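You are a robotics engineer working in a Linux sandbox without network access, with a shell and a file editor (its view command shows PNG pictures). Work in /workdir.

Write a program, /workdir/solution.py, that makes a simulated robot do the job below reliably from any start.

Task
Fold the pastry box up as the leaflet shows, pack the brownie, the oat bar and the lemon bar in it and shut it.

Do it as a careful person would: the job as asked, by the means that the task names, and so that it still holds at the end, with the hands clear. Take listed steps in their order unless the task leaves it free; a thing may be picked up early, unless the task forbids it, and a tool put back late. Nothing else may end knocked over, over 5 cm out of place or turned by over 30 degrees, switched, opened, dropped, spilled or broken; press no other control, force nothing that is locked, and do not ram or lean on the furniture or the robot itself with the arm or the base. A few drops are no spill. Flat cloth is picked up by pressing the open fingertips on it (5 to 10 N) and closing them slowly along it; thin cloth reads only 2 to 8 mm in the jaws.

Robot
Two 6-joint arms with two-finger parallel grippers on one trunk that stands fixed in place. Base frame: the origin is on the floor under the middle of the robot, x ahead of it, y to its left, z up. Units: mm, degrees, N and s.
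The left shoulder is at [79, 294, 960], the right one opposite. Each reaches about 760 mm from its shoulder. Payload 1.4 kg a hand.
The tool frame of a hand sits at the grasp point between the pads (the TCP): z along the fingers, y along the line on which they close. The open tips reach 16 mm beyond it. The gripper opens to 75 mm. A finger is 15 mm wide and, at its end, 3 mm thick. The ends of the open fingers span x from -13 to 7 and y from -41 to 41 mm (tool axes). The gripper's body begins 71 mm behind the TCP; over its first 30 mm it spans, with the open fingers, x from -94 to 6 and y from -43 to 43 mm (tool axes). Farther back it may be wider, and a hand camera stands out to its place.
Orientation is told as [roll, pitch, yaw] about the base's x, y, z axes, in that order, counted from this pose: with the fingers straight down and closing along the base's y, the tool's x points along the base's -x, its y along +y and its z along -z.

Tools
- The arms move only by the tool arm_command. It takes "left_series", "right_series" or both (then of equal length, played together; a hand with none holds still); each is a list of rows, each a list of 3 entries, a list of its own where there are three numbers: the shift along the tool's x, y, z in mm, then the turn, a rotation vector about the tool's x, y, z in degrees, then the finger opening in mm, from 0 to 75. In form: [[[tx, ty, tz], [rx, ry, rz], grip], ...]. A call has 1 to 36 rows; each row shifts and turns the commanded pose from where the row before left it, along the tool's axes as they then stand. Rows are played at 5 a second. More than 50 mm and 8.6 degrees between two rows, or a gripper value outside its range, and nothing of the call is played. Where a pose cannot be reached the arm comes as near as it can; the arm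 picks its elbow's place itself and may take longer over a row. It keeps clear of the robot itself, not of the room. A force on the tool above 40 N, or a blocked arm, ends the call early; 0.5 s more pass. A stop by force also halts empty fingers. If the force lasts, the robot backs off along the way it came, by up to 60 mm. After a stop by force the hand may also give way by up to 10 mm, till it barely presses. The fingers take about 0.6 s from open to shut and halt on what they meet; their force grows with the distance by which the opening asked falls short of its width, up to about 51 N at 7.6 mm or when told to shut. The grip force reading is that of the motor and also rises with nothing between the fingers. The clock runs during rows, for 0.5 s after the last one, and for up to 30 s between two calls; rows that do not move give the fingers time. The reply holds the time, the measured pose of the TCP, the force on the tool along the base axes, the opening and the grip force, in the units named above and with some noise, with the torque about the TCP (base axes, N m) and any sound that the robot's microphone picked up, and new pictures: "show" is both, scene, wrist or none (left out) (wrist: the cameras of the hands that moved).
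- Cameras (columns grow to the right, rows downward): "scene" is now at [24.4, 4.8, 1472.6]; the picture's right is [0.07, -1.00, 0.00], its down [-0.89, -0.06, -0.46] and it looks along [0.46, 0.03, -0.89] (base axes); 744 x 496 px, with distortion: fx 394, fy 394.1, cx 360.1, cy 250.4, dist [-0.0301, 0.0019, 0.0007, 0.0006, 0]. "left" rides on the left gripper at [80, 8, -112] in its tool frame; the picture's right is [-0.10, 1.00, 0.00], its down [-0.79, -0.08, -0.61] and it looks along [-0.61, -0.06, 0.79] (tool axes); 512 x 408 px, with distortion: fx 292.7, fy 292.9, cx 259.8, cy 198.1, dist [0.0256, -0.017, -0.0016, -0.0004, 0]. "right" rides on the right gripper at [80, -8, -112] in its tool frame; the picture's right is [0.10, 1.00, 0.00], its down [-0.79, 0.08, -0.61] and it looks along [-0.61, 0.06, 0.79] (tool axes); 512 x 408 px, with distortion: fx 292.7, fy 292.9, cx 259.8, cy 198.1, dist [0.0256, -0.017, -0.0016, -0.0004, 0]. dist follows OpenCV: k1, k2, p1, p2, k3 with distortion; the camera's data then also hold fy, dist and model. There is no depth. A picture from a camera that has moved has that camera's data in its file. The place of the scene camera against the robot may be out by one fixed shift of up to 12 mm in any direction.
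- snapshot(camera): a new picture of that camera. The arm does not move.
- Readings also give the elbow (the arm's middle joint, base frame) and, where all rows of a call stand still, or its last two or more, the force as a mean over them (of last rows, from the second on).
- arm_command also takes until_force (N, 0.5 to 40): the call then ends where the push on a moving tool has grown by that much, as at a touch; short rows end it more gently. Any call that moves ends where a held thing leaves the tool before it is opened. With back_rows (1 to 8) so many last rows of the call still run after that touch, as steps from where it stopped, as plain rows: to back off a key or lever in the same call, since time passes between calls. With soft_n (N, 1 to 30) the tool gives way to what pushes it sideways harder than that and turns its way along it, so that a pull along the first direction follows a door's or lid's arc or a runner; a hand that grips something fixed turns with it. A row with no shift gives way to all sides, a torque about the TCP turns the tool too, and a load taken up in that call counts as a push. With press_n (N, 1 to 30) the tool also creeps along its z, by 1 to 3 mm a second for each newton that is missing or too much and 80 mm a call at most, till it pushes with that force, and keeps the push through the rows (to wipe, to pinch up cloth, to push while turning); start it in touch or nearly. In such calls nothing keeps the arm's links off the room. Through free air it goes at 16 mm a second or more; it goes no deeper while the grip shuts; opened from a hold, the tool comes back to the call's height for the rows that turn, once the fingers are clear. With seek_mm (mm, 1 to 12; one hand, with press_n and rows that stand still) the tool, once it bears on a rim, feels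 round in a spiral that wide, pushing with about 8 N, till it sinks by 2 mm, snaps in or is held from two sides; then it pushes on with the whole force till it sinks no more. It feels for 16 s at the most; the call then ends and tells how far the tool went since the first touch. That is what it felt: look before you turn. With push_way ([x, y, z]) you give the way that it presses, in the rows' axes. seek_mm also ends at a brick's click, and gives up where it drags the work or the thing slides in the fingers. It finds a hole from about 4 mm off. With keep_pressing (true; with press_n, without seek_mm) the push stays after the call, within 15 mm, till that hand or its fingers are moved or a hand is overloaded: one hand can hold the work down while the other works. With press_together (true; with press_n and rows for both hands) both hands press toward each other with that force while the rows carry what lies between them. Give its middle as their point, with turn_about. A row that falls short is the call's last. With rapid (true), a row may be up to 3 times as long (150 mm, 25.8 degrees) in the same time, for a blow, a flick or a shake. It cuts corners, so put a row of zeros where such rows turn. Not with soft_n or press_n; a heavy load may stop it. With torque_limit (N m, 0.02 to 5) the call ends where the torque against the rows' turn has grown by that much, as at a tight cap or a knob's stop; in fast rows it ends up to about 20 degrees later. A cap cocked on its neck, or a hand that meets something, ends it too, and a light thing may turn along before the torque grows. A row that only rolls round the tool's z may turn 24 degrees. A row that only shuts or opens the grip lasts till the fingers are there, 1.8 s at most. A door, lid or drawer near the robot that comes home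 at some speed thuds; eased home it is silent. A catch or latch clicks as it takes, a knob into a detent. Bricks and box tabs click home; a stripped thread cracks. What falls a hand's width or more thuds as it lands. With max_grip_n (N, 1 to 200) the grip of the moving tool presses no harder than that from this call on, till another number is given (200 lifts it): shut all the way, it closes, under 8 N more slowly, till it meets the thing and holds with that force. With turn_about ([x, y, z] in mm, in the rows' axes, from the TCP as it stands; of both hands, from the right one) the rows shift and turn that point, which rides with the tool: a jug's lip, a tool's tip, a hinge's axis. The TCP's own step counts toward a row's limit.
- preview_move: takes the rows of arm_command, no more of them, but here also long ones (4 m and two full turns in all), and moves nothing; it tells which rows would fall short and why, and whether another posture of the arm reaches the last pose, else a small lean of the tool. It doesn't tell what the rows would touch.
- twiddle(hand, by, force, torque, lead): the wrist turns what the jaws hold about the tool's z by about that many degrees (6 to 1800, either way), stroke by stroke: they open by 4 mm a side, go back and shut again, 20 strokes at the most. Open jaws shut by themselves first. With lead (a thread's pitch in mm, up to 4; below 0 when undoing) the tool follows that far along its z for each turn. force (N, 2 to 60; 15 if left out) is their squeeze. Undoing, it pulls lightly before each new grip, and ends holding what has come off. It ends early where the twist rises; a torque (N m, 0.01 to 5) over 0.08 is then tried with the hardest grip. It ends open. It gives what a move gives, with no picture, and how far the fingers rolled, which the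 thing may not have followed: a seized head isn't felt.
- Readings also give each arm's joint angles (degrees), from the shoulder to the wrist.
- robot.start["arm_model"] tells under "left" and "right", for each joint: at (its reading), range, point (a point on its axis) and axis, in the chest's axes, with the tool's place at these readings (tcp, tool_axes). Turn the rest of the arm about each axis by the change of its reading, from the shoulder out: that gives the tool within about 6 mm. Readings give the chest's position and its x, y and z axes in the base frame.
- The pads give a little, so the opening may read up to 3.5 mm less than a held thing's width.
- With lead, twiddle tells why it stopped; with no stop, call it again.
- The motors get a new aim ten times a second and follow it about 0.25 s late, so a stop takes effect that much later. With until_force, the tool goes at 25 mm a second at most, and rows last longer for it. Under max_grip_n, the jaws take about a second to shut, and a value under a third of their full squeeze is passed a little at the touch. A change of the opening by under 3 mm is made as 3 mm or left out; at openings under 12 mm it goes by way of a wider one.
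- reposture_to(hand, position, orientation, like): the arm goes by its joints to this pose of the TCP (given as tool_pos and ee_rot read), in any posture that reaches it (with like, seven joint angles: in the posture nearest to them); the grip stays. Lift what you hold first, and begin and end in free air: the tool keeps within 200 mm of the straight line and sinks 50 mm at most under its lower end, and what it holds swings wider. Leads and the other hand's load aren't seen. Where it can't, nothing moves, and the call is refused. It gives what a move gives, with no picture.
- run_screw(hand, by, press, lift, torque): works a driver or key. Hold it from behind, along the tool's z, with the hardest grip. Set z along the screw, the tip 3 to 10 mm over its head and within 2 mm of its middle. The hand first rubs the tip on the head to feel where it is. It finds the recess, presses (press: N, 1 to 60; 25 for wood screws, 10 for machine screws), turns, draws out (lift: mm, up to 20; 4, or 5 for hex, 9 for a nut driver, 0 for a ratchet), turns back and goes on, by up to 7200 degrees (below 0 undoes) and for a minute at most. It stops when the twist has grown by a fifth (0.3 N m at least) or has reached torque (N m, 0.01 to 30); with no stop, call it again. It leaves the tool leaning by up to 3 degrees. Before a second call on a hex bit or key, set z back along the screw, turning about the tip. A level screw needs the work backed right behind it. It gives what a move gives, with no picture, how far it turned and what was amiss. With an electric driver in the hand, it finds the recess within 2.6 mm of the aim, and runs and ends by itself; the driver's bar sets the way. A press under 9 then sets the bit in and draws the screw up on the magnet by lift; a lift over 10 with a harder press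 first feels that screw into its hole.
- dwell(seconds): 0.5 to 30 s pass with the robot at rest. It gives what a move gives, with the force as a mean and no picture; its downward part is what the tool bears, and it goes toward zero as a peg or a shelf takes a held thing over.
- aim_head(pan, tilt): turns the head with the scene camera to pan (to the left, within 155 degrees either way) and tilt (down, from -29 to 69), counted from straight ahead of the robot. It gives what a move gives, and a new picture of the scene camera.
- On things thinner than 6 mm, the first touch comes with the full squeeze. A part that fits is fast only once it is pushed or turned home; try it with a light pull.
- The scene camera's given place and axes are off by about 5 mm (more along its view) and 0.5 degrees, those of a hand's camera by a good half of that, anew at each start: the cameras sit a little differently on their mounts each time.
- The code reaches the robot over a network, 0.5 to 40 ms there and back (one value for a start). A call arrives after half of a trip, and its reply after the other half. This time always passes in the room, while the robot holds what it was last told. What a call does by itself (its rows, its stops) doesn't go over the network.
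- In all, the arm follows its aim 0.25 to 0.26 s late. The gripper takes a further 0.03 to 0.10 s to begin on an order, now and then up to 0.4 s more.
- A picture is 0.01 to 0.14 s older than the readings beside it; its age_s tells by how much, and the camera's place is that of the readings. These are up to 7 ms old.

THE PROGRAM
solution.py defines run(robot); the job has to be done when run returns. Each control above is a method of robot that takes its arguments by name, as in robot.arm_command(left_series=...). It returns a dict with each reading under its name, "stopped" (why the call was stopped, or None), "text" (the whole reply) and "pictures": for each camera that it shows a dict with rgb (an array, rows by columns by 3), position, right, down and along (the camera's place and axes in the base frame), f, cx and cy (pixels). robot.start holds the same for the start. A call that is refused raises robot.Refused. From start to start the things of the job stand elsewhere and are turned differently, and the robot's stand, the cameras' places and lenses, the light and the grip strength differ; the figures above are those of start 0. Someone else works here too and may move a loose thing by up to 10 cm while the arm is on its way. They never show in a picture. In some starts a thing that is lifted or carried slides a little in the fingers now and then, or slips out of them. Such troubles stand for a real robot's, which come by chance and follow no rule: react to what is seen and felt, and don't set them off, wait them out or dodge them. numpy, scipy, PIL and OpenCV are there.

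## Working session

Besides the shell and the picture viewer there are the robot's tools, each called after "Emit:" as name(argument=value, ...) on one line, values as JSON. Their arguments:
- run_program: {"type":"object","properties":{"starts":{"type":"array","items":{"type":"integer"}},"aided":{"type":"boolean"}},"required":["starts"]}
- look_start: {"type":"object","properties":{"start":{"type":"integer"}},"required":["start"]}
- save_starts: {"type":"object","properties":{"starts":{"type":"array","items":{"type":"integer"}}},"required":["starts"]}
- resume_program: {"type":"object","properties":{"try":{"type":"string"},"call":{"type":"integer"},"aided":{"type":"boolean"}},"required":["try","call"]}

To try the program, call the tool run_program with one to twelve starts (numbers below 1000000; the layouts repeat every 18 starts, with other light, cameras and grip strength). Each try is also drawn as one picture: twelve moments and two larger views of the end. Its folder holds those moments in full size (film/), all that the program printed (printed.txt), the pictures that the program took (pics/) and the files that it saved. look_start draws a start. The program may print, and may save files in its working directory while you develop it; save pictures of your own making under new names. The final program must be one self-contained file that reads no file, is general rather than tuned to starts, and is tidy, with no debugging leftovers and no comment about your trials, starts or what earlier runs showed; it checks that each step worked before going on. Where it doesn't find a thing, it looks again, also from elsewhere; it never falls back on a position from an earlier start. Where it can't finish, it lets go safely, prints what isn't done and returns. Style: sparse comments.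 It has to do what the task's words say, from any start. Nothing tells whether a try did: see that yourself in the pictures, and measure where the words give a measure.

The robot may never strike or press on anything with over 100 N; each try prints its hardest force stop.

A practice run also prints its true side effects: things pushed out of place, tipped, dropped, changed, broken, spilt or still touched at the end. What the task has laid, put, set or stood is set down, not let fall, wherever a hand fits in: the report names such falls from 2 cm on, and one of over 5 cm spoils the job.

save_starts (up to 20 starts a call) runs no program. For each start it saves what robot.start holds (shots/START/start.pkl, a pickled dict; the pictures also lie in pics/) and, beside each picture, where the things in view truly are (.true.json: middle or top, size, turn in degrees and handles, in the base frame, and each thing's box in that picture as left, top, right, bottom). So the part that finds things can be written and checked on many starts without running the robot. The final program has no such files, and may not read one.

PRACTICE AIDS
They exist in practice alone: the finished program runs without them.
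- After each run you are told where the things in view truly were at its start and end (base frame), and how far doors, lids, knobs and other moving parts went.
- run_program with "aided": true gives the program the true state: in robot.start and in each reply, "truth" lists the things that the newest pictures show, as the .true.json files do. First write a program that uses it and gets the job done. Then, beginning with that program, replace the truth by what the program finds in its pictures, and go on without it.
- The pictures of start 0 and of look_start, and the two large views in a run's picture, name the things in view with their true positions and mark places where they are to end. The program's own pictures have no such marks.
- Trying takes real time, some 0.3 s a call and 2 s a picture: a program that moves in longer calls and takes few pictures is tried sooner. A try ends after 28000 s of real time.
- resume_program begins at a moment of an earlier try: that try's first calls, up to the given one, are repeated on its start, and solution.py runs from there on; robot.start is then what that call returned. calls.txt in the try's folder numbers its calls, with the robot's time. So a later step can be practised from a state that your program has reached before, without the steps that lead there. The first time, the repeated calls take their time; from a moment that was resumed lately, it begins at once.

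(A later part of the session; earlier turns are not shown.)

Emit:
run_program(starts=[1008,1009,1010,1011,1012,1013,1014,1015,1016,1017,1018,1021])

```text
start 1008: the program ran to its end; ended at 2191 s after 924 calls; force stops 2, the hardest at 40 N; side effects: none; picture: runs/122_start1008/film.png
truly, at the start (base frame, mm): pastry box middle [336.0, 138.0, 741.0], turned 28.0 degrees; brownie middle [632.0, -76.0, 752.0], turned -35.0 degrees; pastry box inside top [336.0, 139.0, 743.0], turned 28.0 degrees; oat bar middle [499.0, -116.0, 751.0], turned -102.0 degrees; lemon bar middle [603.0, 98.0, 750.0], turned 63.0 degrees; pastry box right side middle [442.0, 193.0, 741.0], turned to 0.0 degrees (shut 90.0, open 0.0); pastry box back wall middle [279.0, 248.0, 741.0], turned to -0.0 degrees (shut 90.0, open 0.0); pastry box right back ear middle [385.0, 301.0, 741.0], turned to 0.0 degrees (shut 90.0, open 0.0); pastry box front wall middle [394.0, 27.0, 741.0], turned to -0.0 degrees (shut 90.0, open 0.0); pastry box left side middle [231.0, 82.0, 741.0], turned to 0.0 degrees (shut 90.0, open 0.0); pastry box right front ear middle [499.0, 84.0, 741.0], turned to -0.0 degrees (shut 90.0, open 0.0); pastry box wall top middle [408.0, 0.0, 741.0], turned to -0.0 degrees (shut 90.0, open 0.0); pastry box left back ear middle [174.0, 191.0, 741.0], turned to 0.0 degrees (shut 90.0, open 0.0); pastry box left front ear middle [288.0, -26.0, 741.0], turned to -0.0 degrees (shut 90.0, open 0.0); pastry box inner wall middle [422.0, -27.0, 741.0], turned to -0.0 degrees (shut 90.0, open 0.0); pastry box lid middle [224.0, 353.0, 741.0], turned to 0.0 degrees (shut 90.0, open 0.0)
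truly, at the end (base frame, mm): pastry box lid middle [494.0, 82.0, 793.0], turned to 91.8 degrees (shut 90.0, open 0.0); pastry box left front ear middle [491.0, -35.0, 769.0], turned to 89.6 degrees (shut 90.0, open 0.0); pastry box wall top middle [544.0, -3.0, 797.0], turned to 88.9 degrees (shut 90.0, open 0.0); pastry box front wall middle [546.0, -6.0, 769.0], turned to 89.5 degrees (shut 90.0, open 0.0); pastry box inner wall middle [542.0, 1.0, 770.0], turned to 90.3 degrees (shut 90.0, open 0.0); pastry box lid flap middle [541.0, 3.0, 767.0], turned to 88.4 degrees (shut 90.0, open 0.0); pastry box left lid wing middle [422.0, 35.0, 771.0], turned to 92.7 degrees (shut 90.0, open 0.0); pastry box left side middle [418.0, 30.0, 769.0], turned to 89.5 degrees (shut 90.0, open 0.0); pastry box right lid wing middle [570.0, 124.0, 771.0], turned to 88.1 degrees (shut 90.0, open 0.0); pastry box right side middle [575.0, 125.0, 769.0], turned to 89.5 degrees (shut 90.0, open 0.0); pastry box back wall middle [447.0, 160.0, 769.0], turned to 90.2 degrees (shut 90.0, open 0.0); lid middle [789.0, 174.0, 856.0], turned -45.0 degrees; takeaway cup middle [788.0, 173.0, 796.0], turned -45.0 degrees; lid middle [872.0, 90.0, 856.0], turned 35.0 degrees; takeaway cup middle [873.0, 88.0, 796.0], turned 35.0 degrees; box leaflet middle [572.0, 465.0, 873.0], turned -46.0 degrees
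truly, parts that move: pastry box right side turns from 90 (shut) to 0 (open) degrees: 0 at the start, 0 to 149.5 on the way, 89.5 at the end; pastry box back wall turns from 90 (shut) to 0 (open) degrees: -0 at the start, -6.8 to 90.4 on the way, 90.2 at the end; pastry box right back ear turns from 90 (shut) to 0 (open) degrees: 0 at the start, -34.1 to 152 on the way, 90 at the end; pastry box front wall turns from 90 (shut) to 0 (open) degrees: -0 at the start, -0.1 to 90.6 on the way, 89.5 at the end; pastry box left side turns from 90 (shut) to 0 (open) degrees: 0 at the start, 0 to 149.1 on the way, 89.5 at the end; pastry box right front ear turns from 90 (shut) to 0 (open) degrees: -0 at the start, -33.6 to 147.4 on the way, 89.6 at the end; pastry box wall top turns from 90 (shut) to 0 (open) degrees: -0 at the start, -2.5 to 90.9 on the way, 88.9 at the end; pastry box left back ear turns from 90 (shut) to 0 (open) degrees: 0 at the start, -32.3 to 150.8 on the way, 89.4 at the end

start 1009: the program ran to its end; ended at 1832 s after 759 calls; force stops 1, the hardest at 49 N; side effects: none; picture: runs/122_start1009/film.png
truly, at the start (base frame, mm): pastry box middle [335.0, 121.0, 741.0], turned -16.0 degrees; brownie middle [541.0, -214.0, 752.0], turned -152.0 degrees; pastry box inside top [336.0, 122.0, 743.0], turned -16.0 degrees; oat bar middle [490.0, -334.0, 751.0], turned 0.0 degrees; lemon bar middle [442.0, -108.0, 750.0], turned 35.0 degrees; pastry box front wall middle [300.0, 2.0, 741.0], turned to -0.0 degrees (shut 90.0, open 0.0); pastry box wall top middle [292.0, -28.0, 741.0], turned to -0.0 degrees (shut 90.0, open 0.0); pastry box left front ear middle [187.0, 37.0, 741.0], turned to -0.0 degrees (shut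 90.0, open 0.0); pastry box inner wall middle [283.0, -57.0, 741.0], turned to -0.0 degrees (shut 90.0, open 0.0); pastry box left side middle [221.0, 154.0, 741.0], turned to 0.0 degrees (shut 90.0, open 0.0); pastry box right front ear middle [415.0, -30.0, 741.0], turned to -0.0 degrees (shut 90.0, open 0.0); pastry box right side middle [450.0, 87.0, 741.0], turned to 0.0 degrees (shut 90.0, open 0.0); pastry box back wall middle [370.0, 240.0, 741.0], turned to -0.0 degrees (shut 90.0, open 0.0); pastry box left back ear middle [256.0, 272.0, 741.0], turned to 0.0 degrees (shut 90.0, open 0.0); pastry box right back ear middle [484.0, 205.0, 741.0], turned to 0.0 degrees (shut 90.0, open 0.0); lid middle [681.0, -235.0, 856.0], turned -90.0 degrees
truly, at the end (base frame, mm): pastry box middle [347.0, -117.0, 741.0], turned 11.0 degrees; pastry box inside top [346.0, -115.0, 743.0], turned 11.0 degrees; pastry box wall top middle [365.0, -208.0, 797.0], turned to 89.5 degrees (shut 90.0, open 0.0); pastry box lid middle [346.0, -112.0, 793.0], turned to 91.8 degrees (shut 90.0, open 0.0); pastry box front wall middle [365.0, -212.0, 769.0], turned to 89.5 degrees (shut 90.0, open 0.0); pastry box inner wall middle [364.0, -205.0, 769.0], turned to 89.7 degrees (shut 90.0, open 0.0); pastry box lid flap middle [363.0, -201.0, 767.0], turned to 88.4 degrees (shut 90.0, open 0.0); pastry box right lid wing middle [432.0, -98.0, 771.0], turned to 88.1 degrees (shut 90.0, open 0.0); pastry box right side middle [437.0, -99.0, 769.0], turned to 89.5 degrees (shut 90.0, open 0.0); pastry box left lid wing middle [262.0, -132.0, 771.0], turned to 92.2 degrees (shut 90.0, open 0.0); pastry box left side middle [257.0, -135.0, 769.0], turned to 89.5 degrees (shut 90.0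, open 0.0); pastry box back wall middle [328.0, -22.0, 769.0], turned to 90.2 degrees (shut 90.0, open 0.0); pastry box left back ear middle [267.0, -37.0, 769.0], turned to 89.8 degrees (shut 90.0, open 0.0); lid middle [681.0, -235.0, 856.0], turned -90.0 degrees; takeaway cup middle [680.0, -235.0, 796.0], turned -90.0 degrees; lid middle [680.0, -354.0, 856.0], turned -10.0 degrees
truly, parts that move: pastry box front wall turns from 90 (shut) to 0 (open) degrees: -0 at the start, -1 to 90.6 on the way, 89.5 at the end; pastry box wall top turns from 90 (shut) to 0 (open) degrees: -0 at the start, -3.1 to 90.9 on the way, 89.5 at the end; pastry box left front ear turns from 90 (shut) to 0 (open) degrees: -0 at the start, -27.8 to 150.8 on the way, 89.6 at the end; pastry box inner wall turns from 90 (shut) to 0 (open) degrees: -0 at the start, -0 to 132 on the way, 89.7 at the end; pastry box left side turns from 90 (shut) to 0 (open) degrees: 0 at the start, 0 to 148 on the way, 89.5 at the end; pastry box right front ear turns from 90 (shut) to 0 (open) degrees: -0 at the start, -35.1 to 151 on the way, 89.6 at the end; pastry box right side turns from 90 (shut) to 0 (open) degrees: 0 at the start, 0 to 149.9 on the way, 89.5 at the end; pastry box back wall turns from 90 (shut) to 0 (open) degrees: -0 at the start, -4.5 to 90.4 on the way, 90.2 at the end

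start 1010: the program ran to its end; ended at 2219 s after 927 calls; force stops 1, the hardest at 43 N; side effects: none; picture: runs/122_start1010/film.png
truly, at the start (base frame, mm): pastry box middle [286.0, 210.0, 741.0], turned 75.0 degrees; brownie middle [563.0, -30.0, 752.0], turned 125.0 degrees; pastry box inside top [285.0, 210.0, 743.0], turned 75.0 degrees; oat bar middle [406.0, -30.0, 751.0], turned 30.0 degrees; lemon bar middle [585.0, 156.0, 750.0], turned 17.0 degrees; pastry box front wall middle [407.0, 179.0, 741.0], turned to -0.0 degrees (shut 90.0, open 0.0); pastry box right front ear middle [435.0, 294.0, 741.0], turned to -0.0 degrees (shut 90.0, open 0.0); pastry box wall top middle [436.0, 171.0, 741.0], turned to -0.0 degrees (shut 90.0, open 0.0); pastry box right side middle [316.0, 325.0, 741.0], turned to -0.0 degrees (shut 90.0, open 0.0); pastry box inner wall middle [466.0, 163.0, 741.0], turned to -0.0 degrees (shut 90.0, open 0.0); pastry box left side middle [256.0, 94.0, 741.0], turned to 0.0 degrees (shut 90.0, open 0.0); pastry box left front ear middle [375.0, 64.0, 741.0], turned to -0.0 degrees (shut 90.0, open 0.0); pastry box back wall middle [166.0, 241.0, 741.0], turned to -0.0 degrees (shut 90.0, open 0.0); pastry box right back ear middle [198.0, 356.0, 741.0], turned to 0.0 degrees (shut 90.0, open 0.0); box leaflet middle [433.0, 561.0, 873.0], turned -34.0 degrees; lid middle [719.0, 316.0, 856.0], turned -45.0 degrees
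truly, at the end (base frame, mm): pastry box wall top middle [451.0, 63.0, 796.0], turned to 92.1 degrees (shut 90.0, open 0.0); pastry box front wall middle [452.0, 60.0, 769.0], turned to 89.5 degrees (shut 90.0, open 0.0); pastry box inner wall middle [449.0, 66.0, 769.0], turned to 87.2 degrees (shut 90.0, open 0.0); pastry box lid flap middle [447.0, 70.0, 769.0], turned to 86.2 degrees (shut 90.0, open 0.0); pastry box lid middle [408.0, 153.0, 794.0], turned to 93.6 degrees (shut 90.0, open 0.0); pastry box left lid wing middle [331.0, 114.0, 772.0], turned to 92.2 degrees (shut 90.0, open 0.0); pastry box left side middle [328.0, 108.0, 769.0], turned to 89.7 degrees (shut 90.0, open 0.0); pastry box back wall middle [369.0, 235.0, 769.0], turned to 87.8 degrees (shut 90.0, open 0.0); pastry box right lid wing middle [487.0, 188.0, 772.0], turned to 90.1 degrees (shut 90.0, open 0.0); pastry box right side middle [493.0, 186.0, 769.0], turned to 89.7 degrees (shut 90.0, open 0.0); box leaflet middle [434.0, 562.0, 873.0], turned -34.0 degrees; lid middle [719.0, 316.0, 856.0], turned -45.0 degrees; takeaway cup middle [718.0, 315.0, 796.0], turned -45.0 degrees; lid middle [802.0, 231.0, 856.0], turned 35.0 degrees; takeaway cup middle [803.0, 230.0, 796.0], turned 35.0 degrees
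truly, parts that move: pastry box front wall turns from 90 (shut) to 0 (open) degrees: -0 at the start, -1.5 to 90.5 on the way, 89.5 at the end; pastry box right front ear turns from 90 (shut) to 0 (open) degrees: -0 at the start, -31.2 to 151.8 on the way, 89.6 at the end; pastry box wall top turns from 90 (shut) to 0 (open) degrees: -0 at the start, -3.7 to 93.6 on the way, 92.1 at the end; pastry box right side turns from 90 (shut) to 0 (open) degrees: -0 at the start, -0 to 149 on the way, 89.7 at the end; pastry box inner wall turns from 90 (shut) to 0 (open) degrees: -0 at the start, -0 to 134.6 on the way, 87.2 at the end; pastry box left side turns from 90 (shut) to 0 (open) degrees: 0 at the start, 0 to 148.1 on the way, 89.7 at the end; pastry box left front ear turns from 90 (shut) to 0 (open) degrees: -0 at the start, -27.8 to 151.6 on the way, 89.6 at the end; pastry box back wall turns from 90 (shut) to 0 (open) degrees: -0 at the start, -3.2 to 90.4 on the way, 87.8 at the end

start 1011: the program ran to its end; ended at 2325 s after 998 calls; force stops 0; side effects: none; picture: runs/122_start1011/film.png
truly, at the start (base frame, mm): pastry box middle [392.0, 137.0, 741.0], turned 23.0 degrees; brownie middle [585.0, 1.0, 752.0], turned 2.0 degrees; pastry box inside top [392.0, 138.0, 743.0], turned 23.0 degrees; oat bar middle [650.0, 108.0, 751.0], turned 114.0 degrees; lemon bar middle [565.0, -116.0, 750.0], turned 11.0 degrees; pastry box left front ear middle [330.0, -23.0, 741.0], turned to -0.0 degrees (shut 90.0, open 0.0); pastry box back wall middle [344.0, 251.0, 741.0], turned to -0.0 degrees (shut 90.0, open 0.0); pastry box left side middle [282.0, 90.0, 741.0], turned to 0.0 degrees (shut 90.0, open 0.0); pastry box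 left back ear middle [235.0, 203.0, 741.0], turned to 0.0 degrees (shut 90.0, open 0.0); pastry box front wall middle [440.0, 22.0, 741.0], turned to -0.0 degrees (shut 90.0, open 0.0); pastry box wall top middle [452.0, -7.0, 741.0], turned to -0.0 degrees (shut 90.0, open 0.0); pastry box inner wall middle [464.0, -35.0, 741.0], turned to -0.0 degrees (shut 90.0, open 0.0); pastry box lid middle [298.0, 361.0, 741.0], turned to 0.0 degrees (shut 90.0, open 0.0); pastry box right back ear middle [455.0, 296.0, 741.0], turned to 0.0 degrees (shut 90.0, open 0.0); pastry box left lid wing middle [196.0, 322.0, 741.0], turned to 0.0 degrees (shut 90.0, open 0.0); pastry box right side middle [502.0, 183.0, 741.0], turned to 0.0 degrees (shut 90.0, open 0.0)
truly, at the end (base frame, mm): oat bar middle [500.0, 33.0, 754.0], turned -148.0 degrees; pastry box lid middle [510.0, 90.0, 797.0], turned to 91.9 degrees (shut 90.0, open 0.0); pastry box left front ear middle [510.0, -29.0, 769.0], turned to 89.6 degrees (shut 90.0, open 0.0); pastry box wall top middle [563.0, 4.0, 797.0], turned to 89.1 degrees (shut 90.0, open 0.0); pastry box lid flap middle [559.0, 11.0, 775.0], turned to 87.8 degrees (shut 90.0, open 0.0); pastry box front wall middle [565.0, 2.0, 769.0], turned to 89.5 degrees (shut 90.0, open 0.0); pastry box inner wall middle [561.0, 8.0, 770.0], turned to 90.1 degrees (shut 90.0, open 0.0); pastry box left lid wing middle [439.0, 41.0, 775.0], turned to 92.0 degrees (shut 90.0, open 0.0); pastry box left side middle [436.0, 35.0, 769.0], turned to 89.5 degrees (shut 90.0, open 0.0); pastry box right lid wing middle [586.0, 133.0, 775.0], turned to 88.7 degrees (shut 90.0, open 0.0); pastry box right side middle [591.0, 132.0, 769.0], turned to 89.5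 degrees (shut 90.0, open 0.0); pastry box back wall middle [462.0, 167.0, 769.0], turned to 87.7 degrees (shut 90.0, open 0.0); lid middle [825.0, 210.0, 856.0], turned -45.0 degrees; takeaway cup middle [824.0, 209.0, 796.0], turned -45.0 degrees; lid middle [908.0, 125.0, 856.0], turned 35.0 degrees; takeaway cup middle [909.0, 124.0, 796.0], turned 35.0 degrees
truly, parts that move: pastry box left front ear turns from 90 (shut) to 0 (open) degrees: -0 at the start, -35.8 to 152.6 on the way, 89.6 at the end; pastry box back wall turns from 90 (shut) to 0 (open) degrees: -0 at the start, -2.8 to 90.4 on the way, 87.7 at the end; pastry box left side turns from 90 (shut) to 0 (open) degrees: 0 at the start, 0 to 149 on the way, 89.5 at the end; pastry box left back ear turns from 90 (shut) to 0 (open) degrees: 0 at the start, -35.8 to 147 on the way, 87 at the end; pastry box front wall turns from 90 (shut) to 0 (open) degrees: -0 at the start, -0.1 to 90.5 on the way, 89.5 at the end; pastry box wall top turns from 90 (shut) to 0 (open) degrees: -0 at the start, -2.7 to 90.7 on the way, 89.1 at the end; pastry box inner wall turns from 90 (shut) to 0 (open) degrees: -0 at the start, -0 to 136.9 on the way, 90.1 at the end; pastry box lid turns from 90 (shut) to 0 (open) degrees: 0 at the start, -1.4 to 91.9 on the way, 91.9 at the end

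start 1012: the program ran to its end; ended at 2522 s after 1070 calls; force stops 0; side effects: none; picture: runs/122_start1012/film.png
truly, at the start (base frame, mm): pastry box middle [351.0, 167.0, 741.0], turned 32.0 degrees; brownie middle [517.0, -109.0, 752.0], turned -89.0 degrees; pastry box inside top [350.0, 168.0, 743.0], turned 32.0 degrees; oat bar middle [585.0, 28.0, 751.0], turned -85.0 degrees; lemon bar middle [698.0, 66.0, 750.0], turned -113.0 degrees; pastry box left front ear middle [314.0, 0.0, 741.0], turned to -0.0 degrees (shut 90.0, open 0.0); pastry box back wall middle [286.0, 272.0, 741.0], turned to -0.0 degrees (shut 90.0, open 0.0); pastry box right side middle [452.0, 229.0, 741.0], turned to 0.0 degrees (shut 90.0, open 0.0); pastry box left side middle [250.0, 104.0, 741.0], turned to 0.0 degrees (shut 90.0, open 0.0); pastry box right back ear middle [388.0, 333.0, 741.0], turned to 0.0 degrees (shut 90.0, open 0.0); pastry box inner wall middle [448.0, 9.0, 741.0], turned to -0.0 degrees (shut 90.0, open 0.0); pastry box front wall middle [416.0, 61.0, 741.0], turned to -0.0 degrees (shut 90.0, open 0.0); pastry box left back ear middle [185.0, 208.0, 741.0], turned to 0.0 degrees (shut 90.0, open 0.0); pastry box wall top middle [432.0, 35.0, 741.0], turned to -0.0 degrees (shut 90.0, open 0.0); pastry box right front ear middle [517.0, 125.0, 741.0], turned to -0.0 degrees (shut 90.0, open 0.0); pastry box lid middle [223.0, 374.0, 741.0], turned to 0.0 degrees (shut 90.0, open 0.0)
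truly, at the end (base frame, mm): pastry box wall top middle [504.0, 4.0, 797.0], turned to 89.8 degrees (shut 90.0, open 0.0); pastry box lid middle [451.0, 87.0, 793.0], turned to 91.8 degrees (shut 90.0, open 0.0); pastry box left front ear middle [451.0, -30.0, 769.0], turned to 89.6 degrees (shut 90.0, open 0.0); pastry box front wall middle [506.0, 1.0, 769.0], turned to 89.5 degrees (shut 90.0, open 0.0); pastry box inner wall middle [502.0, 7.0, 769.0], turned to 89.5 degrees (shut 90.0, open 0.0); pastry box lid flap middle [500.0, 10.0, 767.0], turned to 88.5 degrees (shut 90.0, open 0.0); pastry box left lid wing middle [380.0, 38.0, 771.0], turned to 91.3 degrees (shut 90.0, open 0.0); pastry box right lid wing middle [527.0, 131.0, 771.0], turned to 88.1 degrees (shut 90.0, open 0.0); pastry box right side middle [531.0, 132.0, 769.0], turned to 89.5 degrees (shut 90.0, open 0.0); pastry box left side middle [376.0, 34.0, 769.0], turned to 89.5 degrees (shut 90.0, open 0.0); pastry box back wall middle [402.0, 164.0, 769.0], turned to 90.3 degrees (shut 90.0, open 0.0); box leaflet middle [516.0, 449.0, 873.0], turned -43.0 degrees; lid middle [825.0, 210.0, 856.0], turned -45.0 degrees; takeaway cup middle [824.0, 209.0, 796.0], turned -45.0 degrees
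truly, parts that move: pastry box left front ear turns from 90 (shut) to 0 (open) degrees: -0 at the start, -32.4 to 151.7 on the way, 89.6 at the end; pastry box back wall turns from 90 (shut) to 0 (open) degrees: -0 at the start, -2.2 to 90.4 on the way, 90.3 at the end; pastry box right side turns from 90 (shut) to 0 (open) degrees: 0 at the start, 0 to 149.6 on the way, 89.5 at the end; pastry box left side turns from 90 (shut) to 0 (open) degrees: 0 at the start, 0 to 149.3 on the way, 89.5 at the end; pastry box right back ear turns from 90 (shut) to 0 (open) degrees: 0 at the start, -34.3 to 151.7 on the way, 90 at the end; pastry box inner wall turns from 90 (shut) to 0 (open) degrees: -0 at the start, -0 to 133.7 on the way, 89.5 at the end; pastry box front wall turns from 90 (shut) to 0 (open) degrees: -0 at the start, -0.1 to 90.5 on the way, 89.5 at the end; pastry box left back ear turns from 90 (shut) to 0 (open) degrees: 0 at the start, -32.9 to 151.4 on the way, 89.8 at the end

start 1013: the program crashed; ended at 3408 s after 1187 calls; force stops 1, the hardest at 43 N; side effects: none; picture: runs/122_start1013/film.png
truly, at the start (base frame, mm): pastry box middle [338.0, 203.0, 741.0], turned 52.0 degrees; brownie middle [517.0, -143.0, 752.0], turned 51.0 degrees; pastry box inside top [337.0, 204.0, 743.0], turned 52.0 degrees; oat bar middle [440.0, -74.0, 751.0], turned -170.0 degrees; lemon bar middle [626.0, 72.0, 750.0], turned 83.0 degrees; pastry box right side middle [411.0, 297.0, 741.0], turned to 0.0 degrees (shut 90.0, open 0.0); pastry box back wall middle [240.0, 279.0, 741.0], turned to -0.0 degrees (shut 90.0, open 0.0); pastry box right back ear middle [313.0, 372.0, 741.0], turned to 0.0 degrees (shut 90.0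, open 0.0); pastry box left front ear middle [362.0, 34.0, 741.0], turned to -0.0 degrees (shut 90.0, open 0.0); pastry box front wall middle [436.0, 127.0, 741.0], turned to -0.0 degrees (shut 90.0, open 0.0); pastry box right front ear middle [508.0, 222.0, 741.0], turned to -0.0 degrees (shut 90.0, open 0.0); box leaflet middle [546.0, 409.0, 873.0], turned -49.0 degrees; pastry box left side middle [265.0, 108.0, 741.0], turned to 0.0 degrees (shut 90.0, open 0.0); pastry box wall top middle [461.0, 108.0, 741.0], turned to -0.0 degrees (shut 90.0, open 0.0); pastry box left back ear middle [168.0, 183.0, 741.0], turned to 0.0 degrees (shut 90.0, open 0.0); pastry box inner wall middle [485.0, 90.0, 741.0], turned to -0.0 degrees (shut 90.0, open 0.0)
truly, at the end (base frame, mm): pastry box middle [430.0, 22.0, 741.0], turned 32.0 degrees; brownie middle [403.0, -32.0, 755.0], turned -148.0 degrees; pastry box inside top [430.0, 24.0, 743.0], turned 32.0 degrees; oat bar middle [431.0, 70.0, 754.0], turned -148.0 degrees; lemon bar middle [482.0, 14.0, 753.0], turned 32.0 degrees; pastry box wall top middle [480.0, -57.0, 797.0], turned to 89.0 degrees (shut 90.0, open 0.0); pastry box front wall middle [482.0, -60.0, 769.0], turned to 89.5 degrees (shut 90.0, open 0.0); pastry box inner wall middle [478.0, -54.0, 770.0], turned to 90.3 degrees (shut 90.0, open 0.0); pastry box lid middle [366.0, 126.0, 875.0], turned to 45.9 degrees (shut 90.0, open 0.0); pastry box lid flap middle [383.0, 98.0, 968.0], turned to 78.3 degrees (shut 90.0, open 0.0); pastry box left lid wing middle [305.0, 62.0, 876.0], turned to 92.6 degrees (shut 90.0, open 0.0); pastry box left side middle [353.0, -26.0, 769.0], turned to 89.3 degrees (shut 90.0, open 0.0); pastry box right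 lid wing middle [452.0, 154.0, 876.0], turned to 88.0 degrees (shut 90.0, open 0.0); pastry box right side middle [508.0, 71.0, 769.0], turned to 89.3 degrees (shut 90.0, open 0.0); pastry box back wall middle [370.0, 119.0, 763.0], turned to 50.3 degrees (shut 90.0, open 0.0); pastry box left back ear middle [328.0, 69.0, 769.0], turned to 89.0 degrees (shut 90.0, open 0.0)
truly, parts that move: pastry box right side turns from 90 (shut) to 0 (open) degrees: 0 at the start, 0 to 149.5 on the way, 89.3 at the end; pastry box back wall turns from 90 (shut) to 0 (open) degrees: -0 at the start, -1.6 to 90.4 on the way, 50.3 at the end; pastry box right back ear turns from 90 (shut) to 0 (open) degrees: 0 at the start, -33.9 to 152 on the way, 89.1 at the end; pastry box left front ear turns from 90 (shut) to 0 (open) degrees: -0 at the start, -34.3 to 152 on the way, 89.6 at the end; pastry box front wall turns from 90 (shut) to 0 (open) degrees: -0 at the start, -0.1 to 90.5 on the way, 89.5 at the end; pastry box right front ear turns from 90 (shut) to 0 (open) degrees: -0 at the start, -33.4 to 152.3 on the way, 89.6 at the end; pastry box left side turns from 90 (shut) to 0 (open) degrees: 0 at the start, 0 to 149.7 on the way, 89.3 at the end; pastry box wall top turns from 90 (shut) to 0 (open) degrees: -0 at the start, -2.5 to 90.7 on the way, 89 at the end
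Traceback (most recent call last):
  File "solution.py", line 2991, in run
    job.work()
    ~~~~~~~~^^
  File "solution.py", line 2978, in work
    if not self.advance():
           ~~~~~~~~~~~~^^
  File "solution.py", line 2910, in advance
    steps = remaining(self.angles)
  File "solution.py", line 2885, in remaining
    add(Lock)
    ~~~^^^^^^
  File "solution.py", line 2866, in add
    steps.append(kind(angles, *name))
                 ~~~~^^^^^^^^^^^^^^^
  File "solution.py", line 2560, in __init__
    self.helper = Finger(angles, (0, -45, 45), (50, 70, 25, 125))
                  ~~~~~~^^^^^^^^^^^^^^^^^^^^^^^^^^^^^^^^^^^^^^^^^
  File "solution.py", line 2029, in __init__
    self.cost = (norm(self.spots - self.spots[0])[:, None] / 40 + SLANTS[:, 0] / 15).ravel()
                                   ~~~~~~~~~~^^^
IndexError: index 0 is out of bounds for axis 0 with size 0

start 1014: the program ran to its end; ended at 2347 s after 968 calls; force stops 0; side effects: none; picture: runs/122_start1014/film.png
truly, at the start (base frame, mm): pastry box middle [329.0, 299.0, 741.0], turned 58.0 degrees; brownie middle [596.0, 111.0, 752.0], turned 174.0 degrees; pastry box inside top [327.0, 300.0, 743.0], turned 58.0 degrees; oat bar middle [579.0, 2.0, 751.0], turned -35.0 degrees; lemon bar middle [448.0, -18.0, 750.0], turned 109.0 degrees; pastry box left side middle [265.0, 198.0, 741.0], turned to -0.0 degrees (shut 90.0, open 0.0); pastry box back wall middle [224.0, 365.0, 741.0], turned to -0.0 degrees (shut 90.0, open 0.0); pastry box left front ear middle [368.0, 132.0, 741.0], turned to -0.0 degrees (shut 90.0, open 0.0); pastry box left back ear middle [162.0, 264.0, 741.0], turned to 0.0 degrees (shut 90.0, open 0.0); pastry box front wall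 middle [434.0, 232.0, 741.0], turned to -0.0 degrees (shut 90.0, open 0.0); pastry box right side middle [393.0, 399.0, 741.0], turned to 0.0 degrees (shut 90.0, open 0.0); pastry box wall top middle [460.0, 215.0, 741.0], turned to 0.0 degrees (shut 90.0, open 0.0); pastry box right back ear middle [289.0, 465.0, 741.0], turned to 0.0 degrees (shut 90.0, open 0.0); pastry box inner wall middle [485.0, 199.0, 741.0], turned to 0.0 degrees (shut 90.0, open 0.0); pastry box right front ear middle [496.0, 333.0, 741.0], turned to -0.0 degrees (shut 90.0, open 0.0); pastry box lid middle [124.0, 429.0, 741.0], turned to -0.0 degrees (shut 90.0, open 0.0)
truly, at the end (base frame, mm): pastry box left front ear middle [420.0, 4.0, 769.0], turned to 89.6 degrees (shut 90.0, open 0.0); pastry box wall top middle [476.0, 32.0, 796.0], turned to 91.0 degrees (shut 90.0, open 0.0); pastry box front wall middle [478.0, 29.0, 769.0], turned to 89.5 degrees (shut 90.0, open 0.0); pastry box inner wall middle [474.0, 35.0, 769.0], turned to 88.2 degrees (shut 90.0, open 0.0); pastry box lid flap middle [472.0, 39.0, 771.0], turned to 86.7 degrees (shut 90.0, open 0.0); pastry box left side middle [352.0, 74.0, 769.0], turned to 89.5 degrees (shut 90.0, open 0.0); pastry box left lid wing middle [356.0, 80.0, 773.0], turned to 92.4 degrees (shut 90.0, open 0.0); pastry box lid middle [431.0, 122.0, 795.0], turned to 93.1 degrees (shut 90.0, open 0.0); pastry box back wall middle [391.0, 203.0, 769.0], turned to 87.8 degrees (shut 90.0, open 0.0); pastry box right side middle [517.0, 156.0, 769.0], turned to 89.5 degrees (shut 90.0, open 0.0); box leaflet middle [471.0, 522.0, 873.0], turned -43.0 degrees; lid middle [719.0, 245.0, 856.0], turned -45.0 degrees; takeaway cup middle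 [718.0, 244.0, 796.0], turned -45.0 degrees; lid middle [802.0, 160.0, 856.0], turned 35.0 degrees; takeaway cup middle [803.0, 159.0, 796.0], turned 35.0 degrees
truly, parts that move: pastry box left side turns from 90 (shut) to 0 (open) degrees: -0 at the start, -0 to 149.1 on the way, 89.5 at the end; pastry box back wall turns from 90 (shut) to 0 (open) degrees: -0 at the start, -2.7 to 90.4 on the way, 87.8 at the end; pastry box left front ear turns from 90 (shut) to 0 (open) degrees: -0 at the start, -31.7 to 151.9 on the way, 89.6 at the end; pastry box left back ear turns from 90 (shut) to 0 (open) degrees: 0 at the start, -32.2 to 151.6 on the way, 89.5 at the end; pastry box front wall turns from 90 (shut) to 0 (open) degrees: -0 at the start, -0.1 to 90.5 on the way, 89.5 at the end; pastry box right side turns from 90 (shut) to 0 (open) degrees: 0 at the start, 0 to 149.4 on the way, 89.5 at the end; pastry box wall top turns from 90 (shut) to 0 (open) degrees: 0 at the start, -2.7 to 92.5 on the way, 91 at the end; pastry box right back ear turns from 90 (shut) to 0 (open) degrees: 0 at the start, -33.3 to 147.3 on the way, 89.5 at the end

start 1015: the program ran to its end; ended at 5426 s after 2007 calls; force stops 1, the hardest at 40 N; side effects: none; picture: runs/122_start1015/film.png
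truly, at the start (base frame, mm): pastry box middle [448.0, -140.0, 741.0], turned -19.0 degrees; brownie middle [516.0, -426.0, 752.0], turned 151.0 degrees; pastry box inside top [448.0, -138.0, 743.0], turned -19.0 degrees; oat bar middle [296.0, -421.0, 751.0], turned 109.0 degrees; lemon bar middle [653.0, -423.0, 750.0], turned 103.0 degrees; pastry box left side middle [335.0, -101.0, 741.0], turned to 0.0 degrees (shut 90.0, open 0.0); pastry box left back ear middle [374.0, 15.0, 741.0], turned to 0.0 degrees (shut 90.0, open 0.0); pastry box left front ear middle [296.0, -218.0, 741.0], turned to -0.0 degrees (shut 90.0, open 0.0); pastry box inner wall middle [388.0, -315.0, 741.0], turned to -0.0 degrees (shut 90.0, open 0.0); pastry box back wall middle [487.0, -22.0, 741.0], turned to -0.0 degrees (shut 90.0, open 0.0); pastry box wall top middle [398.0, -287.0, 741.0], turned to -0.0 degrees (shut 90.0, open 0.0); pastry box left lid wing middle [424.0, 129.0, 741.0], turned to 0.0 degrees (shut 90.0, open 0.0); pastry box front wall middle [408.0, -257.0, 741.0], turned to -0.0 degrees (shut 90.0, open 0.0); pastry box lid middle [526.0, 91.0, 741.0], turned to 0.0 degrees (shut 90.0, open 0.0); pastry box right front ear middle [521.0, -294.0, 741.0], turned to -0.0 degrees (shut 90.0, open 0.0); pastry box right side middle [560.0, -178.0, 741.0], turned to 0.0 degrees (shut 90.0, open 0.0)
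truly, at the end (base frame, mm): pastry box middle [527.0, -88.0, 741.0], turned 66.0 degrees; brownie middle [516.0, -426.0, 752.0], turned 151.0 degrees; pastry box inside top [526.0, -88.0, 743.0], turned 66.0 degrees; oat bar middle [296.0, -421.0, 751.0], turned 109.0 degrees; lemon bar middle [616.0, -385.0, 750.0], turned 30.0 degrees; pastry box right back ear middle [467.0, 6.0, 769.0], turned to 88.6 degrees (shut 90.0, open 0.0); pastry box right side middle [564.0, -5.0, 769.0], turned to 90.8 degrees (shut 90.0, open 0.0); pastry box back wall middle [414.0, -38.0, 743.0], turned to 3.1 degrees (shut 90.0, open 0.0); pastry box left back ear middle [417.0, -107.0, 769.0], turned to 88.8 degrees (shut 90.0, open 0.0); pastry box right lid wing middle [356.0, 106.0, 790.0], turned to 0.1 degrees (shut 90.0, open 0.0); pastry box lid middle [315.0, 6.0, 788.0], turned to 25.1 degrees (shut 90.0, open 0.0); pastry box left side middle [490.0, -172.0, 769.0], turned to 90.7 degrees (shut 90.0, open 0.0); pastry box wall top middle [613.0, -126.0, 796.0], turned to 91.4 degrees (shut 90.0, open 0.0); pastry box inner wall middle [609.0, -125.0, 769.0], turned to 87.8 degrees (shut 90.0, open 0.0); pastry box left lid wing middle [268.0, -92.0, 790.0], turned to 0.4 degrees (shut 90.0, open 0.0); pastry box lid flap middle [223.0, 47.0, 842.0], turned to 0.9 degrees (shut 90.0, open 0.0)
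truly, parts that move: pastry box left side turns from 90 (shut) to 0 (open) degrees: 0 at the start, 0 to 148.3 on the way, 90.7 at the end; pastry box left back ear turns from 90 (shut) to 0 (open) degrees: 0 at the start, -28.8 to 152.1 on the way, 88.8 at the end; pastry box left front ear turns from 90 (shut) to 0 (open) degrees: -0 at the start, -28.3 to 151.9 on the way, 89.6 at the end; pastry box inner wall turns from 90 (shut) to 0 (open) degrees: -0 at the start, -0 to 135.8 on the way, 87.8 at the end; pastry box back wall turns from 90 (shut) to 0 (open) degrees: -0 at the start, -2.8 to 4.6 on the way, 3.1 at the end; pastry box wall top turns from 90 (shut) to 0 (open) degrees: -0 at the start, -2.6 to 94.9 on the way, 91.4 at the end; pastry box left lid wing turns from 90 (shut) to 0 (open) degrees: 0 at the start, 0 to 0.8 on the way, 0.4 at the end; pastry box front wall turns from 90 (shut) to 0 (open) degrees: -0 at the start, -0.1 to 90.5 on the way, 89.5 at the end
Gave up, as it takes too many attempts. Not folded or packed: near back ear, back wall, near wing, far wing, flap, back wall, front wall, lid, brownie, oat bar, lemon bar

start 1016: the program ran to its end; ended at 2082 s after 890 calls; force stops 0; side effects: none; picture: runs/122_start1016/film.png
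truly, at the start (base frame, mm): pastry box middle [299.0, 165.0, 741.0], turned 45.0 degrees; brownie middle [525.0, -198.0, 752.0], turned 178.0 degrees; pastry box inside top [298.0, 166.0, 743.0], turned 45.0 degrees; oat bar middle [502.0, -64.0, 751.0], turned -79.0 degrees; lemon bar middle [559.0, 121.0, 750.0], turned -53.0 degrees; pastry box right side middle [383.0, 250.0, 741.0], turned to 0.0 degrees (shut 90.0, open 0.0); pastry box front wall middle [388.0, 77.0, 741.0], turned to -0.0 degrees (shut 90.0, open 0.0); pastry box right front ear middle [470.0, 163.0, 741.0], turned to -0.0 degrees (shut 90.0, open 0.0); pastry box wall top middle [410.0, 56.0, 741.0], turned to -0.0 degrees (shut 90.0, open 0.0); pastry box back wall middle [211.0, 252.0, 741.0], turned to -0.0 degrees (shut 90.0, open 0.0); pastry box right back ear middle [296.0, 336.0, 741.0], turned to 0.0 degrees (shut 90.0, open 0.0); pastry box left front ear middle [303.0, -6.0, 741.0], turned to -0.0 degrees (shut 90.0, open 0.0); pastry box left side middle [216.0, 80.0, 741.0], turned to 0.0 degrees (shut 90.0, open 0.0); pastry box inner wall middle [431.0, 34.0, 741.0], turned to -0.0 degrees (shut 90.0, open 0.0); box leaflet middle [489.0, 423.0, 873.0], turned -42.0 degrees; pastry box lid middle [126.0, 336.0, 741.0], turned to 0.0 degrees (shut 90.0, open 0.0)
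truly, at the end (base frame, mm): pastry box lid middle [399.0, -65.0, 793.0], turned to 92.0 degrees (shut 90.0, open 0.0); pastry box left front ear middle [351.0, -171.0, 769.0], turned to 89.6 degrees (shut 90.0, open 0.0); pastry box wall top middle [413.0, -163.0, 797.0], turned to 89.6 degrees (shut 90.0, open 0.0); pastry box front wall middle [413.0, -166.0, 769.0], turned to 89.5 degrees (shut 90.0, open 0.0); pastry box inner wall middle [412.0, -159.0, 769.0], turned to 89.7 degrees (shut 90.0, open 0.0); pastry box lid flap middle [412.0, -155.0, 767.0], turned to 88.2 degrees (shut 90.0, open 0.0); pastry box left lid wing middle [314.0, -80.0, 771.0], turned to 92.1 degrees (shut 90.0, open 0.0); pastry box left side middle [309.0, -83.0, 769.0], turned to 89.5 degrees (shut 90.0, open 0.0); pastry box right lid wing middle [486.0, -56.0, 771.0], turned to 88.1 degrees (shut 90.0, open 0.0); pastry box right side middle [491.0, -57.0, 769.0], turned to 89.5 degrees (shut 90.0, open 0.0); pastry box back wall middle [386.0, 26.0, 769.0], turned to 90.0 degrees (shut 90.0, open 0.0); lid middle [719.0, 174.0, 856.0], turned -45.0 degrees; takeaway cup middle [718.0, 173.0, 796.0], turned -45.0 degrees; lid middle [802.0, 90.0, 856.0], turned 35.0 degrees
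truly, parts that move: pastry box right side turns from 90 (shut) to 0 (open) degrees: 0 at the start, 0 to 148.6 on the way, 89.5 at the end; pastry box front wall turns from 90 (shut) to 0 (open) degrees: -0 at the start, -0.1 to 90.5 on the way, 89.5 at the end; pastry box right front ear turns from 90 (shut) to 0 (open) degrees: -0 at the start, -29.5 to 151.5 on the way, 89.6 at the end; pastry box wall top turns from 90 (shut) to 0 (open) degrees: -0 at the start, -2.7 to 91.1 on the way, 89.6 at the end; pastry box back wall turns from 90 (shut) to 0 (open) degrees: -0 at the start, -2.4 to 90.4 on the way, 90 at the end; pastry box right back ear turns from 90 (shut) to 0 (open) degrees: 0 at the start, -30 to 147.2 on the way, 87.2 at the end; pastry box left front ear turns from 90 (shut) to 0 (open) degrees: -0 at the start, -28.3 to 151.6 on the way, 89.6 at the end; pastry box left side turns from 90 (shut) to 0 (open) degrees: 0 at the start, 0 to 148.4 on the way, 89.5 at the end

start 1017: the program ran to its end; ended at 2219 s after 899 calls; force stops 1, the hardest at 40 N; side effects: none; picture: runs/122_start1017/film.png
truly, at the start (base frame, mm): pastry box middle [325.0, 56.0, 741.0], turned 44.0 degrees; brownie middle [555.0, -131.0, 752.0], turned -48.0 degrees; pastry box inside top [324.0, 57.0, 743.0], turned 44.0 degrees; oat bar middle [572.0, 9.0, 751.0], turned -74.0 degrees; lemon bar middle [681.0, 84.0, 750.0], turned 59.0 degrees; pastry box left front ear middle [325.0, -115.0, 741.0], turned to -0.0 degrees (shut 90.0, open 0.0); pastry box right back ear middle [325.0, 227.0, 741.0], turned to 0.0 degrees (shut 90.0, open 0.0); pastry box right side middle [410.0, 139.0, 741.0], turned to 0.0 degrees (shut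 90.0, open 0.0); pastry box left side middle [239.0, -27.0, 741.0], turned to -0.0 degrees (shut 90.0, open 0.0); pastry box back wall middle [238.0, 145.0, 741.0], turned to -0.0 degrees (shut 90.0, open 0.0); pastry box front wall middle [411.0, -33.0, 741.0], turned to -0.0 degrees (shut 90.0, open 0.0); pastry box wall top middle [433.0, -55.0, 741.0], turned to -0.0 degrees (shut 90.0, open 0.0); pastry box inner wall middle [454.0, -77.0, 741.0], turned to -0.0 degrees (shut 90.0, open 0.0); pastry box right lid wing middle [231.0, 309.0, 741.0], turned to 0.0 degrees (shut 90.0, open 0.0); pastry box lid middle [155.0, 231.0, 741.0], turned to 0.0 degrees (shut 90.0, open 0.0); box leaflet middle [541.0, 371.0, 873.0], turned -41.0 degrees
truly, at the end (base frame, mm): pastry box wall top middle [396.0, -120.0, 797.0], turned to 89.3 degrees (shut 90.0, open 0.0); pastry box front wall middle [396.0, -124.0, 769.0], turned to 89.5 degrees (shut 90.0, open 0.0); pastry box inner wall middle [395.0, -116.0, 769.0], turned to 90.0 degrees (shut 90.0, open 0.0); pastry box lid flap middle [395.0, -112.0, 772.0], turned to 87.0 degrees (shut 90.0, open 0.0); pastry box lid middle [387.0, -20.0, 796.0], turned to 92.8 degrees (shut 90.0, open 0.0); pastry box left lid wing middle [302.0, -31.0, 774.0], turned to 92.9 degrees (shut 90.0, open 0.0); pastry box right side middle [479.0, -19.0, 769.0], turned to 89.5 degrees (shut 90.0, open 0.0); pastry box left side middle [296.0, -35.0, 769.0], turned to 89.5 degrees (shut 90.0, open 0.0); pastry box back wall middle [379.0, 70.0, 769.0], turned to 87.8 degrees (shut 90.0, open 0.0); box leaflet middle [541.0, 371.0, 873.0], turned -41.0 degrees
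truly, parts that move: pastry box left front ear turns from 90 (shut) to 0 (open) degrees: -0 at the start, -30.4 to 151.6 on the way, 89.6 at the end; pastry box right back ear turns from 90 (shut) to 0 (open) degrees: 0 at the start, -30.9 to 150.9 on the way, 89.5 at the end; pastry box right side turns from 90 (shut) to 0 (open) degrees: 0 at the start, 0 to 148.8 on the way, 89.5 at the end; pastry box left side turns from 90 (shut) to 0 (open) degrees: -0 at the start, -0 to 148.8 on the way, 89.5 at the end; pastry box back wall turns from 90 (shut) to 0 (open) degrees: -0 at the start, -3.7 to 90.4 on the way, 87.8 at the end; pastry box front wall turns from 90 (shut) to 0 (open) degrees: -0 at the start, -0.3 to 90.5 on the way, 89.5 at the end; pastry box wall top turns from 90 (shut) to 0 (open) degrees: -0 at the start, -2.5 to 90.8 on the way, 89.3 at the end; pastry box inner wall turns from 90 (shut) to 0 (open) degrees: -0 at the start, -0 to 133.3 on the way, 90 at the end

start 1018: the program ran to its end; ended at 1803 s after 770 calls; force stops 0; side effects: none; picture: runs/122_start1018/film.png
truly, at the start (base frame, mm): pastry box middle [316.0, 97.0, 741.0], turned 54.0 degrees; brownie middle [430.0, -159.0, 752.0], turned 54.0 degrees; pastry box inside top [314.0, 98.0, 743.0], turned 54.0 degrees; oat bar middle [571.0, -197.0, 751.0], turned 179.0 degrees; lemon bar middle [646.0, 17.0, 750.0], turned 26.0 degrees; pastry box left front ear middle [345.0, -71.0, 741.0], turned to -0.0 degrees (shut 90.0, open 0.0); pastry box back wall middle [215.0, 171.0, 741.0], turned to -0.0 degrees (shut 90.0, open 0.0); pastry box left side middle [245.0, 1.0, 741.0], turned to 0.0 degrees (shut 90.0, open 0.0); pastry box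 left back ear middle [146.0, 73.0, 741.0], turned to 0.0 degrees (shut 90.0, open 0.0); pastry box right side middle [386.0, 194.0, 741.0], turned to 0.0 degrees (shut 90.0, open 0.0); pastry box right back ear middle [286.0, 266.0, 741.0], turned to 0.0 degrees (shut 90.0, open 0.0); pastry box front wall middle [416.0, 24.0, 741.0], turned to -0.0 degrees (shut 90.0, open 0.0); pastry box wall top middle [441.0, 6.0, 741.0], turned to -0.0 degrees (shut 90.0, open 0.0); pastry box inner wall middle [466.0, -12.0, 741.0], turned to -0.0 degrees (shut 90.0, open 0.0); pastry box lid middle [119.0, 241.0, 741.0], turned to 0.0 degrees (shut 90.0, open 0.0); pastry box right front ear middle [485.0, 122.0, 741.0], turned to -0.0 degrees (shut 90.0, open 0.0)
truly, at the end (base frame, mm): pastry box middle [390.0, -65.0, 741.0], turned 15.0 degrees; pastry box left front ear middle [354.0, -172.0, 769.0], turned to 89.6 degrees (shut 90.0, open 0.0); pastry box wall top middle [414.0, -156.0, 797.0], turned to 89.3 degrees (shut 90.0, open 0.0); pastry box front wall middle [415.0, -159.0, 769.0], turned to 89.5 degrees (shut 90.0, open 0.0); pastry box lid flap middle [412.0, -148.0, 772.0], turned to 87.1 degrees (shut 90.0, open 0.0); pastry box inner wall middle [413.0, -152.0, 769.0], turned to 89.9 degrees (shut 90.0, open 0.0); pastry box left side middle [301.0, -89.0, 769.0], turned to 89.5 degrees (shut 90.0, open 0.0); pastry box left lid wing middle [306.0, -84.0, 774.0], turned to 92.4 degrees (shut 90.0, open 0.0); pastry box lid middle [388.0, -59.0, 796.0], turned to 92.7 degrees (shut 90.0, open 0.0); pastry box back wall middle [365.0, 29.0, 769.0], turned to 87.7 degrees (shut 90.0, open 0.0); pastry box right lid wing middle [474.0, -39.0, 774.0],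 turned to 88.1 degrees (shut 90.0, open 0.0); pastry box right side middle [479.0, -42.0, 769.0], turned to 89.5 degrees (shut 90.0, open 0.0); box leaflet middle [505.0, 423.0, 873.0], turned -39.0 degrees
truly, parts that move: pastry box left front ear turns from 90 (shut) to 0 (open) degrees: -0 at the start, -27.8 to 151.5 on the way, 89.6 at the end; pastry box back wall turns from 90 (shut) to 0 (open) degrees: -0 at the start, -2.4 to 90.4 on the way, 87.7 at the end; pastry box left side turns from 90 (shut) to 0 (open) degrees: 0 at the start, 0 to 148.2 on the way, 89.5 at the end; pastry box left back ear turns from 90 (shut) to 0 (open) degrees: 0 at the start, -28.2 to 152.5 on the way, 89.5 at the end; pastry box right side turns from 90 (shut) to 0 (open) degrees: 0 at the start, 0 to 148.9 on the way, 89.5 at the end; pastry box right back ear turns from 90 (shut) to 0 (open) degrees: 0 at the start, -31.2 to 151.6 on the way, 89.9 at the end; pastry box front wall turns from 90 (shut) to 0 (open) degrees: -0 at the start, -0.2 to 90.5 on the way, 89.5 at the end; pastry box wall top turns from 90 (shut) to 0 (open) degrees: -0 at the start, -2.7 to 90.8 on the way, 89.3 at the end

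start 1021: the program ran to its end; ended at 2107 s after 905 calls; force stops 0; side effects: none; picture: runs/122_start1021/film.png
truly, at the start (base frame, mm): pastry box middle [329.0, 127.0, 741.0], turned 69.0 degrees; brownie middle [712.0, -9.0, 752.0], turned -95.0 degrees; pastry box inside top [328.0, 128.0, 743.0], turned 69.0 degrees; oat bar middle [534.0, -65.0, 751.0], turned 26.0 degrees; lemon bar middle [611.0, -128.0, 750.0], turned 114.0 degrees; pastry box back wall middle [213.0, 172.0, 741.0], turned to -0.0 degrees (shut 90.0, open 0.0); pastry box left side middle [286.0, 16.0, 741.0], turned to 0.0 degrees (shut 90.0, open 0.0); pastry box right side middle [372.0, 238.0, 741.0], turned to 0.0 degrees (shut 90.0, open 0.0); pastry box front wall middle [445.0, 82.0, 741.0], turned to -0.0 degrees (shut 90.0, open 0.0); pastry box left back ear middle [172.0, 60.0, 741.0], turned to 0.0 degrees (shut 90.0, open 0.0); pastry box right back ear middle [258.0, 282.0, 741.0], turned to 0.0 degrees (shut 90.0, open 0.0); pastry box wall top middle [474.0, 71.0, 741.0], turned to -0.0 degrees (shut 90.0, open 0.0); pastry box left front ear middle [401.0, -28.0, 741.0], turned to -0.0 degrees (shut 90.0, open 0.0); pastry box right front ear middle [487.0, 194.0, 741.0], turned to -0.0 degrees (shut 90.0, open 0.0); pastry box inner wall middle [502.0, 60.0, 741.0], turned to -0.0 degrees (shut 90.0, open 0.0); pastry box lid middle [103.0, 215.0, 741.0], turned to -0.0 degrees (shut 90.0, open 0.0)
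truly, at the end (base frame, mm): pastry box middle [508.0, 86.0, 741.0], turned 33.0 degrees; pastry box left front ear middle [506.0, -26.0, 769.0], turned to 89.6 degrees (shut 90.0, open 0.0); pastry box lid middle [505.0, 92.0, 795.0], turned to 93.1 degrees (shut 90.0, open 0.0); pastry box wall top middle [559.0, 7.0, 797.0], turned to 89.4 degrees (shut 90.0, open 0.0); pastry box front wall middle [561.0, 5.0, 769.0], turned to 89.5 degrees (shut 90.0, open 0.0); pastry box inner wall middle [557.0, 11.0, 769.0], turned to 89.9 degrees (shut 90.0, open 0.0); pastry box lid flap middle [554.0, 14.0, 771.0], turned to 86.7 degrees (shut 90.0, open 0.0); pastry box left lid wing middle [434.0, 43.0, 773.0], turned to 91.6 degrees (shut 90.0, open 0.0); pastry box left side middle [431.0, 37.0, 769.0], turned to 89.5 degrees (shut 90.0, open 0.0); pastry box right lid wing middle [580.0, 137.0, 773.0], turned to 88.1 degrees (shut 90.0, open 0.0); pastry box right side middle [586.0, 136.0, 769.0], turned to 89.5 degrees (shut 90.0, open 0.0); pastry box back wall middle [456.0, 168.0, 769.0], turned to 87.7 degrees (shut 90.0, open 0.0); lid middle [789.0, 174.0, 856.0], turned -45.0 degrees; takeaway cup middle [788.0, 173.0, 796.0], turned -45.0 degrees; lid middle [872.0, 90.0, 856.0], turned 35.0 degrees; box leaflet middle [583.0, 435.0, 873.0], turned -49.0 degrees
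truly, parts that move: pastry box back wall turns from 90 (shut) to 0 (open) degrees: -0 at the start, -2.3 to 90.4 on the way, 87.7 at the end; pastry box left side turns from 90 (shut) to 0 (open) degrees: 0 at the start, 0 to 148.7 on the way, 89.5 at the end; pastry box right side turns from 90 (shut) to 0 (open) degrees: 0 at the start, 0 to 149 on the way, 89.5 at the end; pastry box front wall turns from 90 (shut) to 0 (open) degrees: -0 at the start, -0.5 to 90.5 on the way, 89.5 at the end; pastry box left back ear turns from 90 (shut) to 0 (open) degrees: 0 at the start, -30.6 to 151.2 on the way, 89.6 at the end; pastry box right back ear turns from 90 (shut) to 0 (open) degrees: 0 at the start, -31.9 to 151.3 on the way, 89.7 at the end; pastry box wall top turns from 90 (shut) to 0 (open) degrees: -0 at the start, -2.6 to 91.4 on the way, 89.4 at the end; pastry box left front ear turns from 90 (shut) to 0 (open) degrees: -0 at the start, -30.1 to 151.5 on the way, 89.6 at the end
```

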